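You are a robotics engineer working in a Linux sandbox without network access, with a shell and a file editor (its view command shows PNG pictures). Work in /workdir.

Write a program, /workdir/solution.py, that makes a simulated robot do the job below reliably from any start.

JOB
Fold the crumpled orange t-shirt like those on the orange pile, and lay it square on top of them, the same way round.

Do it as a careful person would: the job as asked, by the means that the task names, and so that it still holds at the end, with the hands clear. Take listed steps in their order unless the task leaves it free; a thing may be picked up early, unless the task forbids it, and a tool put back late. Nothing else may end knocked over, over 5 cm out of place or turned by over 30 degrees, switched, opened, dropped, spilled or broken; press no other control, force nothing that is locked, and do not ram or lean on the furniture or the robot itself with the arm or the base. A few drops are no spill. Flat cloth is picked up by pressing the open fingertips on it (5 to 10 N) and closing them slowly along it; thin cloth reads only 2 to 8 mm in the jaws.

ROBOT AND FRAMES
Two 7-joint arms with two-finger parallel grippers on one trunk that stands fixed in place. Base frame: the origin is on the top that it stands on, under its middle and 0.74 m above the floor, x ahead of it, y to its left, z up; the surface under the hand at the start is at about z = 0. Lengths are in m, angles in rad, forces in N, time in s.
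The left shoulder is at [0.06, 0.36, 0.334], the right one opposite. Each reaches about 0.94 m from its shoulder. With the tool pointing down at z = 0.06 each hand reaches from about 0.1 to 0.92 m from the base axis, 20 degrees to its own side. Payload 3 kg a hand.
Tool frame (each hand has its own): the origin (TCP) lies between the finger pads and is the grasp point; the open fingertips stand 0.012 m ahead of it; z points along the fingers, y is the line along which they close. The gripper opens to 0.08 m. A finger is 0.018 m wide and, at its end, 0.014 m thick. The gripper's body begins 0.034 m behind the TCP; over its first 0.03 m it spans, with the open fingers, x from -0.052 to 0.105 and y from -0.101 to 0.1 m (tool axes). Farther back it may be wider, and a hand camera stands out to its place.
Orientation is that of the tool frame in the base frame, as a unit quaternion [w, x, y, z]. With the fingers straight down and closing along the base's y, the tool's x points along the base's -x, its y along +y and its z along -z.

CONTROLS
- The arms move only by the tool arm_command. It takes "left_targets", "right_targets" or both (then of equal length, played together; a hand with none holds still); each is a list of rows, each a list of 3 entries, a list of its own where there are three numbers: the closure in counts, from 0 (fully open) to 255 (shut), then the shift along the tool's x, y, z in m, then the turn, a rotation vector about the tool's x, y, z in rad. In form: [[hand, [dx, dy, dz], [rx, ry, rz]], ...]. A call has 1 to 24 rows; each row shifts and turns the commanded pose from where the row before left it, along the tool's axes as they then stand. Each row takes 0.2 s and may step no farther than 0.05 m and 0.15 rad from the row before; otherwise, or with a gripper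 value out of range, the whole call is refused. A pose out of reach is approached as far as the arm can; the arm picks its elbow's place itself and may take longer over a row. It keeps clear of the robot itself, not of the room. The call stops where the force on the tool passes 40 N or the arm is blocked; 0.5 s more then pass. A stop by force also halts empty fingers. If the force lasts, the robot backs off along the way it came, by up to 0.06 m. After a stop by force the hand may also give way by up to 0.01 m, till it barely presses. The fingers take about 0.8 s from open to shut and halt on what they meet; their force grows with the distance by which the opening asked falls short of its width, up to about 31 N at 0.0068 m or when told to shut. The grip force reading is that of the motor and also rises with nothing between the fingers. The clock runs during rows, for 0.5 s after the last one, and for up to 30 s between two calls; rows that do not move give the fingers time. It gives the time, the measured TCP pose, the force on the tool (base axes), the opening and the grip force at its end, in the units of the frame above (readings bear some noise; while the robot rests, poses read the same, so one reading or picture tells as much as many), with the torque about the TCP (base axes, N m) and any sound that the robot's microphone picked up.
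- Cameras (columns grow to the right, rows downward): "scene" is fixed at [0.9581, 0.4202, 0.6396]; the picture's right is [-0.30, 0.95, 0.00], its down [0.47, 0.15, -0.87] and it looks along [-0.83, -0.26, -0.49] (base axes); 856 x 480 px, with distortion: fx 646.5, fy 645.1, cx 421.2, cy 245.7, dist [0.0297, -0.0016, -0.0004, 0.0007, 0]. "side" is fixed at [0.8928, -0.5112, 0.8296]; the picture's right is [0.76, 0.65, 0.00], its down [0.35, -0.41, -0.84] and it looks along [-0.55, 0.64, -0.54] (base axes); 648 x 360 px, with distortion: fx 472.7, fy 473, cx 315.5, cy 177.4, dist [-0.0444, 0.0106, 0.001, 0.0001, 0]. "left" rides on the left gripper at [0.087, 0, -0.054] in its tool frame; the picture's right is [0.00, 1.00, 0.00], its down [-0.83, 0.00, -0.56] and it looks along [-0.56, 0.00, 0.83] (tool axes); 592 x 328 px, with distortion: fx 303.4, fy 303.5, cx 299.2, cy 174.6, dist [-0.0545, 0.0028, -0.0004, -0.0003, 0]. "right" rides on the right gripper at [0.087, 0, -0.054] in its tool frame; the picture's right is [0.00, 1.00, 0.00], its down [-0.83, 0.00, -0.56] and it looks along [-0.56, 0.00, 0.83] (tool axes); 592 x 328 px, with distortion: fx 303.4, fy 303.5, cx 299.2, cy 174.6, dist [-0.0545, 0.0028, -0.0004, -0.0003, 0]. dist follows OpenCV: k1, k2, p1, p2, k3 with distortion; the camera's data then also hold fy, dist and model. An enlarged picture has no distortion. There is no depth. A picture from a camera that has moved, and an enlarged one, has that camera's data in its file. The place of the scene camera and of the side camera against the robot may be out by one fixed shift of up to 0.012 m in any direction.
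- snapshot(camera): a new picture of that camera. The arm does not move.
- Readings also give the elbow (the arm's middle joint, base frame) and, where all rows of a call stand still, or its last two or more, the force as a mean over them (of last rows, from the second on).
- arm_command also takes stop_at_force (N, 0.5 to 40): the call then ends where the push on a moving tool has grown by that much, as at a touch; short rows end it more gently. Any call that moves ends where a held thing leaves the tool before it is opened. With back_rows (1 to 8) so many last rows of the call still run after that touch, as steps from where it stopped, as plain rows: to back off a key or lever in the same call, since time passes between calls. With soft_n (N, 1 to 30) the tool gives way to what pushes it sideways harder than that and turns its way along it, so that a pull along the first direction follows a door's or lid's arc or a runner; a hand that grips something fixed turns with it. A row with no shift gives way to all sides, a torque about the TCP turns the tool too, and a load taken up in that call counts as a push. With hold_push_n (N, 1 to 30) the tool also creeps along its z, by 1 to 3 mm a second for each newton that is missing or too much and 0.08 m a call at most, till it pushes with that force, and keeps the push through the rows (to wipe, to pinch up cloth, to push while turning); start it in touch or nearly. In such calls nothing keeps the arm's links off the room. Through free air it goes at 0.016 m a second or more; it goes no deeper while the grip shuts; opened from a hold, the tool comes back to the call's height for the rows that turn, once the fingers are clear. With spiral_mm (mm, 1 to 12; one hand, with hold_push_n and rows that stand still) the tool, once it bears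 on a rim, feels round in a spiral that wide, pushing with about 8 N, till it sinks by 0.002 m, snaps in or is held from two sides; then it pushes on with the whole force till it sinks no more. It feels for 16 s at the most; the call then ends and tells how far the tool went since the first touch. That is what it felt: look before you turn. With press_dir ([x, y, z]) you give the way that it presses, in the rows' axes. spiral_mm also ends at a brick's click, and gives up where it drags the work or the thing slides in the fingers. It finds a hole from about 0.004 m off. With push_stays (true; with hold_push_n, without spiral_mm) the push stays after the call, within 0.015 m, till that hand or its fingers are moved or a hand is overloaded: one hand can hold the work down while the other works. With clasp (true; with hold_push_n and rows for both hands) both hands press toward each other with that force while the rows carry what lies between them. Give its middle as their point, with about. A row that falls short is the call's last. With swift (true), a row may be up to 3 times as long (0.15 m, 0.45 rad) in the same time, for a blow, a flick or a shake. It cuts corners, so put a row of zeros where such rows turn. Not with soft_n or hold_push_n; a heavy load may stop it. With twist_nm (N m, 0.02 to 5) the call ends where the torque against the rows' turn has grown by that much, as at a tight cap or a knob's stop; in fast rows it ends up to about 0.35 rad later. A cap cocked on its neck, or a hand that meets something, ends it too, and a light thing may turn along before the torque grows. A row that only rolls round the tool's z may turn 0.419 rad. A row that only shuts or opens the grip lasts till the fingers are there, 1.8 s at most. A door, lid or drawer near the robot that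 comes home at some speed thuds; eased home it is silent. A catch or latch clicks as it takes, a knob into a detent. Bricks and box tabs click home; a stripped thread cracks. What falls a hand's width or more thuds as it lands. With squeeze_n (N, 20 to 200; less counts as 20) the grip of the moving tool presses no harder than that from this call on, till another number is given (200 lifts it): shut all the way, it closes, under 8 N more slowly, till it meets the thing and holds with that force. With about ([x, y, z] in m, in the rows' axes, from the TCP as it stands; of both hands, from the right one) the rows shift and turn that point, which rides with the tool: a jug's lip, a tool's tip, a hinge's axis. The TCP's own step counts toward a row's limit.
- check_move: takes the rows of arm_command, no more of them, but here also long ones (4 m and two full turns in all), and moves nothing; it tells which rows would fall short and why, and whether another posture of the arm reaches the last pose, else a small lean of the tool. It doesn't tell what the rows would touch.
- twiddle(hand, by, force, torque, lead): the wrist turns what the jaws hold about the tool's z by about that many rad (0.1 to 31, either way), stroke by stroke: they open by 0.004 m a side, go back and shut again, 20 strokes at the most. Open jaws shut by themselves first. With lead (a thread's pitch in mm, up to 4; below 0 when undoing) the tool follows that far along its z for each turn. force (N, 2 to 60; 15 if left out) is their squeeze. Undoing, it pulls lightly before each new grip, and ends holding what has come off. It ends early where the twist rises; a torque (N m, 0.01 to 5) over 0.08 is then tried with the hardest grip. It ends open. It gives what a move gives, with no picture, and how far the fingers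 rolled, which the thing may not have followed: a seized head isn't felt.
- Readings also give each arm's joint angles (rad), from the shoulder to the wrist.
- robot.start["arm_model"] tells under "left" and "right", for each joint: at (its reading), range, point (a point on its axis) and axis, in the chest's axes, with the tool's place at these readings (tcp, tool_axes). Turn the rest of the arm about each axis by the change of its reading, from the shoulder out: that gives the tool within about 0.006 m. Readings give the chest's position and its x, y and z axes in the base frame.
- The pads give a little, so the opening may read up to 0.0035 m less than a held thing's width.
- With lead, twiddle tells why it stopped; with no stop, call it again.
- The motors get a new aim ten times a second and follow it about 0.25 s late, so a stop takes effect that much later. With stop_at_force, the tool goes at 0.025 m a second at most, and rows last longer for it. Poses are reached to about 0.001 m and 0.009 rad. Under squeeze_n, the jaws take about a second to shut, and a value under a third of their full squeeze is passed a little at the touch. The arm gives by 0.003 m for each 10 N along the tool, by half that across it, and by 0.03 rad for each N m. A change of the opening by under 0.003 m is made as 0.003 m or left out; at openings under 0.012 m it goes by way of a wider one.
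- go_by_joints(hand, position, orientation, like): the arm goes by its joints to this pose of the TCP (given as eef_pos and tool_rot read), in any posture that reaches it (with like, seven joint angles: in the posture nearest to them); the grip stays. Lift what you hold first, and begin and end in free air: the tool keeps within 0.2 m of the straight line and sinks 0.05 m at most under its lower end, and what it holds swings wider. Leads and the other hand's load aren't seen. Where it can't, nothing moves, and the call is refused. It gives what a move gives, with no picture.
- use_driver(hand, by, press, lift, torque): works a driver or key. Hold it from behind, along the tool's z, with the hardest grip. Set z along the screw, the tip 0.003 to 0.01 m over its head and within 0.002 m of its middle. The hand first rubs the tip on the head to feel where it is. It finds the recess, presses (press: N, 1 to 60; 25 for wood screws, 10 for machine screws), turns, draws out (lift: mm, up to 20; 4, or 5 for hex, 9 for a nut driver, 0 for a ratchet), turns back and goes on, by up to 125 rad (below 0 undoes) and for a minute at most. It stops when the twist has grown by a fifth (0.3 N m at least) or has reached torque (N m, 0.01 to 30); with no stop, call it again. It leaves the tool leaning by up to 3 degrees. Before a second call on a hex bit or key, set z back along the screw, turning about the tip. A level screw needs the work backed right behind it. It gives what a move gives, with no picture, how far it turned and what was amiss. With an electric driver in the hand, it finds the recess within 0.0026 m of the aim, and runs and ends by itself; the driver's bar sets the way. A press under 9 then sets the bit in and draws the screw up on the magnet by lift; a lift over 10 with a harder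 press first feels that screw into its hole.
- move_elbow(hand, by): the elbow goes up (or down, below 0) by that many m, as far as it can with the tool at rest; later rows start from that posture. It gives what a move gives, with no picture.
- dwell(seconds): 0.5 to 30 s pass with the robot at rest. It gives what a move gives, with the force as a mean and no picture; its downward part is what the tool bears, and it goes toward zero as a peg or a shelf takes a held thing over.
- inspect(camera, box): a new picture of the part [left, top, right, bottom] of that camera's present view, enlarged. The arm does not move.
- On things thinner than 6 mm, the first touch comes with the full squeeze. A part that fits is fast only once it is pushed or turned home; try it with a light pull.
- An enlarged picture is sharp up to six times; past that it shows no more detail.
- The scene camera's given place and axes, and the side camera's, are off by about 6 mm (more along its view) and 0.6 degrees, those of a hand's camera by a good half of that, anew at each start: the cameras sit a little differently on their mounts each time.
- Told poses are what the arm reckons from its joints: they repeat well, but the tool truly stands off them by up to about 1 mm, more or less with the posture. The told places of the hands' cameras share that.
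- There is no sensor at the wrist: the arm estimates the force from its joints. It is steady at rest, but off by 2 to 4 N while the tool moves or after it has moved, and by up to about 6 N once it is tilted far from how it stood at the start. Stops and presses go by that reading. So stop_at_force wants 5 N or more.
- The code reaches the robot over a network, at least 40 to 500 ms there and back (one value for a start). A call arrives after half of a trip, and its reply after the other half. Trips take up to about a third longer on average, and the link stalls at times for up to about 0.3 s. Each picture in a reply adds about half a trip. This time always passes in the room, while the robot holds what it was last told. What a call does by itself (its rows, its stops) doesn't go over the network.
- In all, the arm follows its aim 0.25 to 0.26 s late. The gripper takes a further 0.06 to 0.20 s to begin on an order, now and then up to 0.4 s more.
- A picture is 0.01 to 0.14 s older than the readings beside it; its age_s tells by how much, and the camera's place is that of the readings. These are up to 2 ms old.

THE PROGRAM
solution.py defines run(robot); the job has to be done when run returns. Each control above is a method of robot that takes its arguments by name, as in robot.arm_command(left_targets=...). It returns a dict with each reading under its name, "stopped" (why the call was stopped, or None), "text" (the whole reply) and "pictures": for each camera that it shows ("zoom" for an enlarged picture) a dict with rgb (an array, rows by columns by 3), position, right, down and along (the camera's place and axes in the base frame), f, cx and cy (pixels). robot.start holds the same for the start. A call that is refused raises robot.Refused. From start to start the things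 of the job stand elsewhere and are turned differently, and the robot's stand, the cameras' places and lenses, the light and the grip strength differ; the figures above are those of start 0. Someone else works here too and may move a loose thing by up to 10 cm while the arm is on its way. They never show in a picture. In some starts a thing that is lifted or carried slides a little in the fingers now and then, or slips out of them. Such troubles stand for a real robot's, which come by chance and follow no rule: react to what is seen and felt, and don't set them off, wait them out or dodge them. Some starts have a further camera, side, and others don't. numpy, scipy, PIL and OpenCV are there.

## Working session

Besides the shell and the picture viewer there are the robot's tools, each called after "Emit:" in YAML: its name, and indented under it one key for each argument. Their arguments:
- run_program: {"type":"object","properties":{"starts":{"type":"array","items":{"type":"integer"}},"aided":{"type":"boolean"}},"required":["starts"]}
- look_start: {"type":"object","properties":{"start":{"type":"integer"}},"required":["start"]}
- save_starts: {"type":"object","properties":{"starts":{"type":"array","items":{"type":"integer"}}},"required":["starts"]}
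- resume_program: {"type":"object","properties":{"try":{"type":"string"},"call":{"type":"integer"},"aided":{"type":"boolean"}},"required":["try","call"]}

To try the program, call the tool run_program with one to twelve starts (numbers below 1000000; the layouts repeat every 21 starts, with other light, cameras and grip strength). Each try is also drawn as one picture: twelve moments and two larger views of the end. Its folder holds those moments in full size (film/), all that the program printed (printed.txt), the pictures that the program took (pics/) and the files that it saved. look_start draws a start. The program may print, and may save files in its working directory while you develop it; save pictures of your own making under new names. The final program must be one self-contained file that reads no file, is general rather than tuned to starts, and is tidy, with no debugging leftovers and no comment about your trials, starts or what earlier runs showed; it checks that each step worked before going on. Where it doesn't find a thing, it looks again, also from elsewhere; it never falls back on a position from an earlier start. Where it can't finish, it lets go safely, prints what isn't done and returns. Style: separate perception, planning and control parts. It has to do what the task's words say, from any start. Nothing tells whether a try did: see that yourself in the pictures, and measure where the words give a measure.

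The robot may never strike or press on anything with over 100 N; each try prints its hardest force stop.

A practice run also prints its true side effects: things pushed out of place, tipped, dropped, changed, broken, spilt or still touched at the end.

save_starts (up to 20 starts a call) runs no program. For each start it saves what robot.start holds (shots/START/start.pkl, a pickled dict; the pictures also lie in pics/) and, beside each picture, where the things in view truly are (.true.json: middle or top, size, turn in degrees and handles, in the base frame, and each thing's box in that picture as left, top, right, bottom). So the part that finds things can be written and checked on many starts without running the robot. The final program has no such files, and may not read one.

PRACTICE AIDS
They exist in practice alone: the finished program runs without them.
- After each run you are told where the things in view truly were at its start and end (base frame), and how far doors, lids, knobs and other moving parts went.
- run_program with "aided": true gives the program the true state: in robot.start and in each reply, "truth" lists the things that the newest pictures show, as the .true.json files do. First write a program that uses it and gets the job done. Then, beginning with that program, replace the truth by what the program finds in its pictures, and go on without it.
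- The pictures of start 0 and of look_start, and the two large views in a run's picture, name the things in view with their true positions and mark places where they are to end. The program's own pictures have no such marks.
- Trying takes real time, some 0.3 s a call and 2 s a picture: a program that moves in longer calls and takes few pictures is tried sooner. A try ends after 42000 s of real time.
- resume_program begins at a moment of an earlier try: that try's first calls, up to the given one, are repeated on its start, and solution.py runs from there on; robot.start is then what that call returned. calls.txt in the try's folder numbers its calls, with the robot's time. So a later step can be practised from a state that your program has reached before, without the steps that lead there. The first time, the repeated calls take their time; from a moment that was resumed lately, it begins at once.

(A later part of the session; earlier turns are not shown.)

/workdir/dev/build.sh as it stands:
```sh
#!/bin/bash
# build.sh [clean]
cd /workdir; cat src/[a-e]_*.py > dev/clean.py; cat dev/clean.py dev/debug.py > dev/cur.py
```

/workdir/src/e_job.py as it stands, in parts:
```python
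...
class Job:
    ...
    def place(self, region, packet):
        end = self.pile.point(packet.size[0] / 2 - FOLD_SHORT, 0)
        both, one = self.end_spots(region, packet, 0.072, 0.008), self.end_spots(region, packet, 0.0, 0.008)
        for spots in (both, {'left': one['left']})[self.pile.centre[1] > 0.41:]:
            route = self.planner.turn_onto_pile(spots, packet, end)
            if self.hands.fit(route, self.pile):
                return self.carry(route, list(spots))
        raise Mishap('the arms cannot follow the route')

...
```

```bash
cd /workdir; sed -i 's/\[self.pile.centre\[1\] > 0.41:\]/[int(self.pile.centre[1] > 0.41):]/' src/e_job.py; dev/build.sh; time python3 dev/runlocal.py 3 1 20 2 -k "dict(bendk=0.008,flat=(.44,0,-1.5708,False))" 2>&1 | tail -20; grep -E "fit|measure|fold_side|Trying" local/{3,1,20,2}/log.txt | cut -c1-150
```

```text
3 sim 87s busy 54s real 56s {'ok': False, 'edges': [30, -26, -15, 38], 'neck': [-77, 13], 'top': 0.006, 'zmax': 0.103} warn 0 | The shirt lies folded on its pile. 
20 sim 72s busy 49s real 41s {'ok': False, 'edges': [-22, -1, -52, -13], 'neck': [-103, -13], 'top': 0.021, 'zmax': 0.107} warn 6 | The shirt lies folded on its pile. 
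2 sim 80s busy 44s real 44s {'ok': False, 'edges': [-26, -3, -68, 33], 'neck': [-72, 17], 'top': 1.021, 'zmax': 0.117} warn 0 | The shirt lies folded on its pile. 
1 sim 402s busy 328s real 225s {'ok': False, 'edges': [119, -346, -31, -400], 'neck': [58, -417], 'top': 1.103, 'zmax': 0.64} warn 1 | RuntimeError: shirt lost or time up tate = self.robot.arm_command(**targets, **options)
                 ~~~~~~~~~~~~~~~~~~~~~~^^^^^^^^^^^^^^^^^^^^^^
  File "/workdir/dev/mock.py", line 173, in arm_command
    s.begin(); stopped=None; short=False; F0={k:s.H[k]['F'].copy() for k in rows}
    ~~~~~~~^^
  File "/workdir/dev/mock.py", line 162, in begin
    if s.c.x[:,2].max()<-.3 or np.ptp(s.c.x[:,:3],axis=0).max()<.08 or s.t>400: raise RuntimeError('shirt lost or time up')
                                                                                ^^^^^^^^^^^^^^^^^^^^^^^^^^^^^^^^^^^^^^^^^^^
RuntimeError: shirt lost or time up

local/3/log.txt:   fit ok cost 0.0 n=12 T=4 worst [0.0, 0.0, 0.0, 0.0, 0.0, 0.0] at leg 0.5 cpu 0.1
local/3/log.txt:   __init__ area 0.97 open 1 misfit 2.5 uneven 6 left -1 teal 0.0000 lie [0.2, 0.0, 4.71, 0.0, 1.0, 0.03, 0.0, 0.0] [('h', 1, [0.2, -0
local/3/log.txt:>> fold_side t=1.9
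local/3/log.txt:   fit ok cost 1.9 n=60 T=23 worst [0.0, 0.6, 0.1, 0.0, 0.0, 0.0, 0.0, 0.3] at leg 10.0 cpu 0.5
local/3/log.txt:   fit NONE cost 24.8 n=60 T=29 worst [3.4, 0.7, 0.0, 0.0, 0.0, 0.0, 0.0, 0.0] at leg 3.0 cpu 2.4
local/3/log.txt:   fold_side aim [0.103, 0.103] got [0.082, 0.094] cpu 10.2
local/3/log.txt:>> fold_side t=23.4
local/3/log.txt:   fit ok cost 25.5 n=60 T=25 worst [2.4, 1.8, 0.0, 0.0, 0.0, 0.0, 0.1, 0.2] at leg 3.0 cpu 2.2
local/3/log.txt:   fit ok cost 0.0 n=60 T=23 worst [0.0, 0.1, 0.0, 0.0, 0.0, 0.0, 0.0, 0.0] at leg 10.2 cpu 0.6
local/3/log.txt:   fold_side aim [0.117, 0.109] got [0.162, 0.106] cpu 9.8
local/3/log.txt:>> measure t=45.5
local/3/log.txt:   measure [0.417, 0.017] -11.1 [0.447, 0.225] out 0.028 cpu 0.0
local/3/log.txt:   fit ok cost 4.1 n=60 T=32 worst [1.0, 0.0, 0.2, 0.0, 0.0, 0.0, 0.0, 0.0] at leg 3.0 cpu 0.8
local/3/log.txt:>> measure t=61.4
local/3/log.txt:   measure [0.541, -0.0] -11.0 [0.206, 0.258] out 0.010 cpu 0.0
local/3/log.txt:   fit ok cost 0.4 n=78 T=38 worst [0.0, 0.0, 0.0, 0.0, 0.0, 0.0, 0.0, 0.1] at leg 10.0 cpu 1.0
local/1/log.txt:   fit ok cost 0.0 n=12 T=6 worst [0.0, 0.0, 0.0, 0.0, 0.0, 0.0] at leg 0.3 cpu 0.1
local/1/log.txt:   __init__ area 0.98 open 1 misfit 2.3 uneven 7 left -1 teal 0.0000 lie [0.19, -0.01, 4.71, 0.0, 1.0, 0.03, 0.0, 0.0] [('h', 1, [0.19
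local/1/log.txt:>> fold_side t=1.6
local/1/log.txt:   fit ok cost 0.1 n=60 T=23 worst [0.0, 0.1, 0.1, 0.0, 0.0, 0.0, 0.0, 0.0] at leg 10.2 cpu 0.5
local/1/log.txt:   fit NONE cost 51.8 n=60 T=29 worst [5.3, 1.0, 0.0, 0.0, 0.0, 0.0, 0.0, 0.0] at leg 3.0 cpu 0.8
local/1/log.txt:   fold_side aim [0.103, 0.103] got [0.123, 0.087] cpu 6.9
local/1/log.txt:>> fold_side t=19.1
local/1/log.txt:   fit ok cost 6.1 n=60 T=29 worst [0.4, 0.2, 0.0, 0.0, 0.0, 0.0, 0.0, 0.0] at leg 3.0 cpu 1.3
local/1/log.txt:   fit ok cost 0.3 n=60 T=23 worst [0.0, 0.1, 0.0, 0.0, 0.0, 0.0, 0.0, 0.0] at leg 10.0 cpu 0.9
local/1/log.txt:   fold_side aim [0.089, 0.114] got [0.153, 0.081] cpu 11.3
local/1/log.txt:>> measure t=36.7
local/1/log.txt:   __init__ area 0.61 open 0 misfit 5.8 uneven 130 left 0 teal 0.0000 lie [0.34, -0.04, -0.42, 1.78, 0.16, 0.06, -0.04, -0.4] [('h', 1
local/1/log.txt:   fit ok cost 4.4 n=76 T=37 worst [0.3, 0.0, 0.0, 0.0, 0.0, 0.0, 0.0, 0.0] at leg 3.0 cpu 1.0
local/1/log.txt:   __init__ area 0.47 open 0 misfit 7.4 uneven 102 left 0 teal 0.0000 lie [0.54, -0.11, 5.31, 0.98, 0.12, 0.1, 0.06, 0.25] [('h', 1, [
local/1/log.txt:   fit ok cost 0.7 n=88 T=39 worst [0.0, 0.0, 0.0, 0.0, 0.0, 0.0, 0.0, 0.0] at leg 4.0 cpu 1.6
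local/1/log.txt:   __init__ area 0.51 open 0 misfit 4.6 uneven 117 left -1 teal 0.0041 lie [0.54, -0.0, 0.38, 1.44, 0.15, 0.1, 0.02, 0.51] [('h', 1, [
local/1/log.txt:   fit ok cost 0.0 n=76 T=38 worst [0.0, 0.0, 0.0, 0.0, 0.0, 0.0, 0.0, 0.0] at leg 5.0 cpu 1.0
local/1/log.txt:   __init__ area 0.57 open 0 misfit 4.6 uneven 66 left 1 teal 0.0000 lie [0.46, 0.05, 4.64, 1.68, 0.24, 0.02, 0.01, -0.12] [('h', 1, [
local/1/log.txt:   fit ok cost 0.0 n=88 T=39 worst [0.0, 0.0, 0.0, 0.0, 0.0, 0.0, 0.0, 0.0] at leg 0.3 cpu 2.7
local/1/log.txt:   __init__ area 0.72 open 0 misfit 10.1 uneven 112 left -1 teal 0.0034 lie [0.59, -0.02, 4.77, 1.56, 0.11, -0.0, 0.0, -0.01] [('h', 1
local/1/log.txt:   fit ok cost 0.4 n=76 T=30 worst [0.0, 0.0, 0.0, 0.0, 0.0, 0.0, 0.0, 0.0] at leg 6.0 cpu 1.1
local/1/log.txt:   __init__ area 0.53 open 0 misfit 4.8 uneven 121 left -1 teal 0.0010 lie [0.44, -0.08, 4.98, 1.28, 0.24, 0.07, 0.02, -0.06] [('h', 1
local/1/log.txt:   fit ok cost 3.6 n=76 T=38 worst [0.6, 1.2, 0.0, 0.0, 0.0, 0.0, 0.0, 0.0] at leg 10.0 cpu 0.7
local/1/log.txt:   __init__ area 0.78 open 0 misfit 11.1 uneven 85 left 1 teal 0.0000 lie [0.3, 0.01, 1.77, 1.39, 0.07, -0.0, 0.01, 0.08] [('h', 1, [0
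local/1/log.txt:   fit ok cost 1.5 n=30 T=31 worst [0.2, 0.0, 0.0, 0.0, 0.0, 0.0, 0.0, 0.0] at leg 4.0 cpu 0.6
local/1/log.txt:   fit ok cost 0.0 n=30 T=28 worst [0.0, 0.0, 0.0, 0.0, 0.0, 0.0, 0.0, 0.0] at leg 7.0 cpu 0.2
local/1/log.txt:   fit ok cost 1.2 n=64 T=51 worst [0.0, 0.0, 0.0, 0.0, 0.0, 0.0, 0.0, 0.1] at leg 8.0 cpu 1.4
local/1/log.txt:   __init__ area 0.58 open 0 misfit 4.9 uneven 123 left -1 teal 0.0000 lie [0.37, 0.03, 4.51, 1.79, 0.27, 0.09, -0.03, 0.07] [('h', 1,
local/1/log.txt:   fit ok cost 1.7 n=76 T=40 worst [0.3, 0.0, 0.0, 0.0, 0.0, 0.0, 0.0, 0.0] at leg 12.0 cpu 1.6
local/1/log.txt:   __init__ area 0.72 open 0 misfit 11.6 uneven 111 left -1 teal 0.0043 lie [0.29, -0.02, 1.33, 1.87, 0.08, 0.0, -0.02, 0.02] [('h', 1
local/1/log.txt:   fit ok cost 0.0 n=30 T=29 worst [0.0, 0.0, 0.0, 0.0, 0.0, 0.0, 0.0, 0.0] at leg 0.5 cpu 0.3
local/1/log.txt:   fit ok cost 0.1 n=30 T=30 worst [0.0, 0.0, 0.0, 0.0, 0.0, 0.0, 0.0, 0.0] at leg 1.0 cpu 0.4
local/1/log.txt:   fit ok cost 0.1 n=64 T=45 worst [0.0, 0.0, 0.0, 0.0, 0.0, 0.0, 0.0, 0.0] at leg 8.0 cpu 0.3
local/1/log.txt:   __init__ area 0.47 open 0 misfit 7.4 uneven 90 left 0 teal 0.0000 lie [0.52, 0.15, 4.05, 2.21, 0.12, 0.09, -0.04, -0.2] [('h', 1, [
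local/1/log.txt:   fit ok cost 0.1 n=76 T=36 worst [0.0, 0.0, 0.0, 0.0, 0.0, 0.0, 0.0, 0.0] at leg 0.2 cpu 0.5
local/1/log.txt:   __init__ area 0.58 open 0 misfit 8.0 uneven 111 left -1 teal 0.0032 lie [0.55, 0.11, 4.14, 2.11, 0.13, 0.05, -0.05, -0.19] [('h', 1
local/1/log.txt:   fit ok cost 0.0 n=88 T=39 worst [0.0, 0.0, 0.0, 0.0, 0.0, 0.0, 0.0, 0.0] at leg 3.0 cpu 0.5
local/1/log.txt:   __init__ area 0.55 open 0 misfit 11.1 uneven 62 left 1 teal 0.0000 lie [0.52, 0.09, 3.08, 1.18, 0.24, -0.0, 0.05, 0.39] [('h', 1, [
local/1/log.txt:   fit ok cost 0.1 n=30 T=31 worst [0.0, 0.0, 0.0, 0.0, 0.0, 0.0, 0.0, 0.0] at leg 7.2 cpu 0.2
local/1/log.txt:   fit ok cost 0.1 n=30 T=28 worst [0.0, 0.1, 0.0, 0.0, 0.0, 0.0, 0.0, 0.0] at leg 7.2 cpu 0.3
local/1/log.txt:   fit ok cost 0.1 n=30 T=28 worst [0.0, 0.1, 0.0, 0.0, 0.0, 0.0, 0.0, 0.0] at leg 10.0 cpu 0.3
local/1/log.txt:   fit ok cost 0.0 n=30 T=31 worst [0.0, 0.0, 0.0, 0.0, 0.0, 0.0, 0.0, 0.0] at leg 1.0 cpu 0.3
local/1/log.txt:   fit ok cost 0.3 n=64 T=51 worst [0.0, 0.0, 0.0, 0.0, 0.0, 0.0, 0.0, 0.0] at leg 8.0 cpu 0.9
local/1/log.txt:   fit ok cost 0.1 n=30 T=30 worst [0.0, 0.0, 0.0, 0.0, 0.0, 0.0, 0.0, 0.0] at leg 10.0 cpu 0.4
local/1/log.txt:   fit ok cost 0.1 n=30 T=30 worst [0.0, 0.1, 0.0, 0.0, 0.0, 0.0, 0.0, 0.0] at leg 7.2 cpu 0.2
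local/20/log.txt:   fit ok cost 0.0 n=12 T=4 worst [0.0, 0.0, 0.0, 0.0, 0.0, 0.0] at leg 0.5 cpu 0.1
local/20/log.txt:   __init__ area 0.94 open 1 misfit 6.1 uneven 33 left -1 teal 0.0000 lie [0.19, -0.01, 4.72, 0.0, 1.0, 0.03, 0.0, 0.0] [('h', 1, [0.
local/20/log.txt:>> fold_side t=1.5
local/20/log.txt:   fit ok cost 0.1 n=60 T=23 worst [0.0, 0.0, 0.0, 0.0, 0.0, 0.0, 0.0, 0.0] at leg 11.8 cpu 0.4
local/20/log.txt:   fit ok cost 16.3 n=60 T=29 worst [1.1, 0.0, 1.3, 0.0, 0.0, 0.0, 0.0, 0.0] at leg 1.0 cpu 1.4
local/20/log.txt:   fold_side aim [0.103, 0.103] got [0.109, 0.092] cpu 7.5
local/20/log.txt:>> fold_side t=19.5
local/20/log.txt:   fit ok cost 4.9 n=60 T=29 worst [1.0, 0.0, 0.5, 0.0, 0.0, 0.0, 0.0, 0.0] at leg 3.0 cpu 0.4
local/20/log.txt:   fit ok cost 0.1 n=60 T=23 worst [0.0, 0.0, 0.0, 0.0, 0.0, 0.0, 0.0, 0.0] at leg 10.2 cpu 1.0
local/20/log.txt:   fold_side aim [0.099, 0.111] got [0.083, 0.1] cpu 8.6
local/20/log.txt:>> measure t=36.3
local/20/log.txt:   measure [0.42, -0.005] 1.4 [0.441, 0.194] out 0.008 cpu 0.0
local/20/log.txt:   fit ok cost 1.3 n=60 T=31 worst [0.3, 0.0, 0.2, 0.0, 0.0, 0.0, 0.0, 0.0] at leg 3.0 cpu 1.0
local/20/log.txt:>> measure t=52.0
local/20/log.txt:   measure [0.536, -0.003] 2.5 [0.211, 0.197] out 0.009 cpu 0.0
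local/20/log.txt:   fit ok cost 0.1 n=45 T=42 worst [0.0, 0.0, 0.0, 0.0, 0.0, 0.0, 0.0, 0.0] at leg 9.0 cpu 0.5
local/2/log.txt:   fit ok cost 0.0 n=12 T=6 worst [0.0, 0.0, 0.0, 0.0, 0.0, 0.0] at leg 0.3 cpu 0.2
local/2/log.txt:   __init__ area 0.97 open 1 misfit 2.7 uneven 7 left -1 teal 0.0000 lie [0.19, 0.0, 4.71, 0.0, 1.0, 0.03, 0.0, 0.0] [('h', 1, [0.198,
local/2/log.txt:>> fold_side t=3.2
local/2/log.txt:   fit ok cost 2.8 n=60 T=23 worst [0.0, 0.0, 0.0, 0.0, 0.0, 0.0, 0.0, 0.0] at leg 10.0 cpu 0.5
local/2/log.txt:   fit ok cost 30.1 n=60 T=29 worst [1.3, 1.9, 2.2, 0.0, 0.0, 0.0, 0.0, 0.0] at leg 1.8 cpu 1.1
local/2/log.txt:   fold_side aim [0.103, 0.103] got [0.075, 0.081] cpu 7.7
local/2/log.txt:>> fold_side t=21.8
local/2/log.txt:   fit ok cost 9.0 n=60 T=29 worst [0.7, 0.2, 0.0, 0.0, 0.0, 0.0, 0.0, 0.0] at leg 3.0 cpu 2.0
local/2/log.txt:   fit ok cost 1.1 n=60 T=23 worst [0.1, 1.0, 0.2, 0.0, 0.0, 0.0, 0.0, 0.0] at leg 10.2 cpu 0.2
local/2/log.txt:   fold_side aim [0.117, 0.117] got [0.163, 0.135] cpu 9.0
local/2/log.txt:>> measure t=40.1
local/2/log.txt:   measure [0.422, 0.048] 0.7 [0.44, 0.242] out 0.015 cpu 0.0
local/2/log.txt:   fit ok cost 10.7 n=60 T=31 worst [0.7, 0.4, 0.0, 0.0, 0.0, 0.0, 0.0, 0.0] at leg 4.0 cpu 2.1
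local/2/log.txt:>> measure t=59.0
local/2/log.txt:   measure [0.532, 0.045] 6.6 [0.203, 0.25] out 0.014 cpu 0.0
local/2/log.txt:   fit ok cost 0.0 n=45 T=41 worst [0.0, 0.0, 0.0, 0.0, 0.0, 0.0, 0.0, 0.0] at leg 0.5 cpu 1.5
real	3m45.988s
user	5m54.611s
sys	0m3.074s
```

```bash
cd /workdir; dev/build.sh; cp dev/cur.py solution.py
```

```text
(no output)
```

Emit:
run_program:
  starts: [3,4,11,12,1,0]
  aided: true

```text
start 3: the program ran to its end; ended at 212 s after 72 calls; force stops 1, the hardest at 49 N; side effects: none; picture: runs/009_start3/film.png
truly, at the start (base frame, m): orange t-shirt middle [0.347, -0.057, 0.032], its own corners (two of the hem, then the upper outer ends) [[0.316, -0.003, 0.002], [0.343, -0.074, 0.001], [0.307, -0.162, 0.007], [0.273, -0.073, 0.013]], the middle of its top edge [0.303, -0.171, 0.004], 19% lying open; folded orange t-shirt middle [0.369, 0.378, 0.031], turned 91.0 degrees
truly, at the end (base frame, m): orange t-shirt middle [0.341, 0.348, 0.05], its own corners (two of the hem, then the upper outer ends) [[0.29, 0.327, 0.043], [0.298, 0.489, 0.021], [0.236, 0.431, 0.054], [0.321, 0.248, 0.001]], the middle of its top edge [0.239, 0.362, 0.024], 33% lying open
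truly, parts that move: shrink tunnel roller turns from 0 (shut) to 360 (open) degrees: 0 at the start, 0 to 0 on the way, 0 at the end; shrink tunnel roller turns from 0 (shut) to 360 (open) degrees: 0 at the start, 0 to 0 on the way, 0 at the end; shrink tunnel roller turns from 0 (shut) to 360 (open) degrees: 0 at the start, 0 to 0 on the way, 0 at the end; shrink tunnel roller turns from 0 (shut) to 360 (open) degrees: 0 at the start, 0 to 0 on the way, 0 at the end; shrink tunnel roller turns from 0 (shut) to 360 (open) degrees: 0 at the start, 0 to 0 on the way, 0 at the end
The shirt lies folded on its pile.

start 4: the program ran to its end; ended at 279 s after 95 calls; force stops 0; side effects: none; picture: runs/009_start4/film.png
truly, at the start (base frame, m): orange t-shirt middle [0.304, -0.042, 0.032], its own corners (two of the hem, then the upper outer ends) [[0.279, 0.014, 0.002], [0.299, -0.059, 0.001], [0.255, -0.143, 0.007], [0.229, -0.052, 0.013]], the middle of its top edge [0.25, -0.151, 0.004], 19% lying open
truly, at the end (base frame, m): orange t-shirt middle [0.452, -0.12, 0.009], its own corners (two of the hem, then the upper outer ends) [[0.655, 0.045, 0.006], [0.43, 0.103, 0.002], [0.304, -0.148, 0.001], [0.655, -0.313, 0.007]], the middle of its top edge [0.39, -0.254, 0.002], 72% lying open
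Trying again: the arms cannot follow the route
Trying again: the arms cannot follow the route
Trying again: the arms cannot follow the route
Trying again: the arms cannot follow the route
Trying again: the arms cannot follow the route
Trying again: the arms cannot follow the route
Trying again: the arms cannot follow the route
Trying again: the arms cannot follow the route
Trying again: the arms cannot follow the route
Trying again: the arms cannot follow the route
Trying again: the arms cannot follow the route
Trying again: the arms cannot follow the route
Trying again: the arms cannot follow the route
Trying again: the arms cannot follow the route
Trying again: the arms cannot follow the route
Trying again: the arms cannot follow the route
Not done: the shirt is not folded on its pile; the arms cannot follow the route

start 11: the program ran to its end; ended at 184 s after 71 calls; force stops 0; side effects: none; picture: runs/009_start11/film.png
truly, at the start (base frame, m): orange t-shirt middle [0.315, -0.112, 0.032], its own corners (two of the hem, then the upper outer ends) [[0.284, -0.058, 0.002], [0.311, -0.129, 0.001], [0.275, -0.217, 0.007], [0.241, -0.128, 0.013]], the middle of its top edge [0.271, -0.225, 0.004], 19% lying open; folded orange t-shirt middle [0.319, 0.328, 0.031], turned 91.0 degrees; folded orange t-shirt middle [0.321, 0.336, 0.01], turned 89.0 degrees
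truly, at the end (base frame, m): orange t-shirt middle [0.479, -0.136, 0.008], its own corners (two of the hem, then the upper outer ends) [[0.641, 0.048, 0.002], [0.427, 0.044, 0.038], [0.251, -0.114, 0.001], [0.652, -0.312, 0.02]], the middle of its top edge [0.407, -0.285, 0.002], 70% lying open
Trying again: the arms cannot follow the route
Trying again: the arms cannot follow the route
Trying again: the arms cannot follow the route
Trying again: the arms cannot follow the route
Trying again: the arms cannot follow the route
Trying again: the arms cannot follow the route
Trying again: the arms cannot follow the route
Trying again: the arms cannot follow the route
Trying again: the arms cannot follow the route
Trying again: the arms cannot follow the route
Trying again: the arms cannot follow the route
Trying again: the arms cannot follow the route
Trying again: the arms cannot follow the route
Trying again: the arms cannot follow the route
Trying again: the arms cannot follow the route
Trying again: the arms cannot follow the route
Trying again: the arms cannot follow the route
Trying again: the arms cannot follow the route
Not done: the shirt is not folded on its pile; the arms cannot follow the route

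start 12: the program ran to its end; ended at 235 s after 78 calls; force stops 0; side effects: none; picture: runs/009_start12/film.png
truly, at the start (base frame, m): orange t-shirt middle [0.402, -0.006, 0.032], its own corners (two of the hem, then the upper outer ends) [[0.367, 0.044, 0.002], [0.4, -0.024, 0.001], [0.373, -0.115, 0.007], [0.331, -0.03, 0.013]], the middle of its top edge [0.37, -0.124, 0.004], 19% lying open; folded orange t-shirt middle [0.369, 0.428, 0.031], turned 91.0 degrees; folded orange t-shirt middle [0.371, 0.436, 0.01], turned 89.0 degrees
truly, at the end (base frame, m): orange t-shirt middle [0.312, 0.418, 0.064], its own corners (two of the hem, then the upper outer ends) [[0.265, 0.367, 0.043], [0.26, 0.535, 0.029], [0.244, 0.381, 0.034], [0.296, 0.318, 0.026]], the middle of its top edge [0.283, 0.419, 0.043], 24% lying open
truly, parts that move: shrink tunnel roller turns from 0 (shut) to 360 (open) degrees: 0 at the start, 0 to 0 on the way, 0 at the end; shrink tunnel roller turns from 0 (shut) to 360 (open) degrees: 0 at the start, 0 to 0 on the way, 0 at the end; shrink tunnel roller turns from 0 (shut) to 360 (open) degrees: 0 at the start, 0 to 0 on the way, 0 at the end
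The shirt lies folded on its pile.

start 1: the program ran to its end; ended at 236 s after 71 calls; force stops 0; side effects: none; picture: runs/009_start1/film.png
truly, at the start (base frame, m): orange t-shirt middle [0.399, 0.113, 0.032], its own corners (two of the hem, then the upper outer ends) [[0.347, 0.146, 0.002], [0.405, 0.096, 0.001], [0.415, 0.002, 0.007], [0.343, 0.063, 0.013]], the middle of its top edge [0.416, -0.008, 0.004], 19% lying open; folded orange t-shirt middle [0.369, 0.478, 0.031], turned 91.0 degrees; folded orange t-shirt middle [0.371, 0.486, 0.01], turned 89.0 degrees
truly, at the end (base frame, m): orange t-shirt middle [0.513, 0.007, 0.009], its own corners (two of the hem, then the upper outer ends) [[0.665, -0.09, 0.017], [0.459, -0.141, 0.002], [0.228, 0.034, 0.001], [0.74, 0.13, 0.002]], the middle of its top edge [0.486, 0.059, 0.002], 57% lying open
time limit

start 0: the program ran to its end; ended at 229 s after 71 calls; force stops 1, the hardest at 62 N; side effects: club tee is still touched; picture: runs/009_start0/film.png
truly, at the start (base frame, m): orange t-shirt middle [0.316, 0.18, 0.032], its own corners (two of the hem, then the upper outer ends) [[0.282, 0.232, 0.002], [0.313, 0.163, 0.001], [0.282, 0.073, 0.007], [0.243, 0.159, 0.013]], the middle of its top edge [0.279, 0.064, 0.004], 19% lying open; folded orange t-shirt middle [0.319, 0.528, 0.031], turned 91.0 degrees; folded orange t-shirt middle [0.321, 0.536, 0.01], turned 89.0 degrees
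truly, at the end (base frame, m): orange t-shirt middle [0.444, -0.002, 0.023], its own corners (two of the hem, then the upper outer ends) [[0.419, 0.055, 0.044], [0.381, -0.065, 0.029], [0.374, -0.086, 0.018], [0.413, 0.093, 0.001]], the middle of its top edge [0.451, -0.026, 0.001], 17% lying open
Trying again: a hand fell short
Trying again: stopped in row 3 (right hand): the force on the tool passed its limit at 62 N (the readings are from after the stop) (hand on the other arm); the commanded pose is now the measured one
time limit
```

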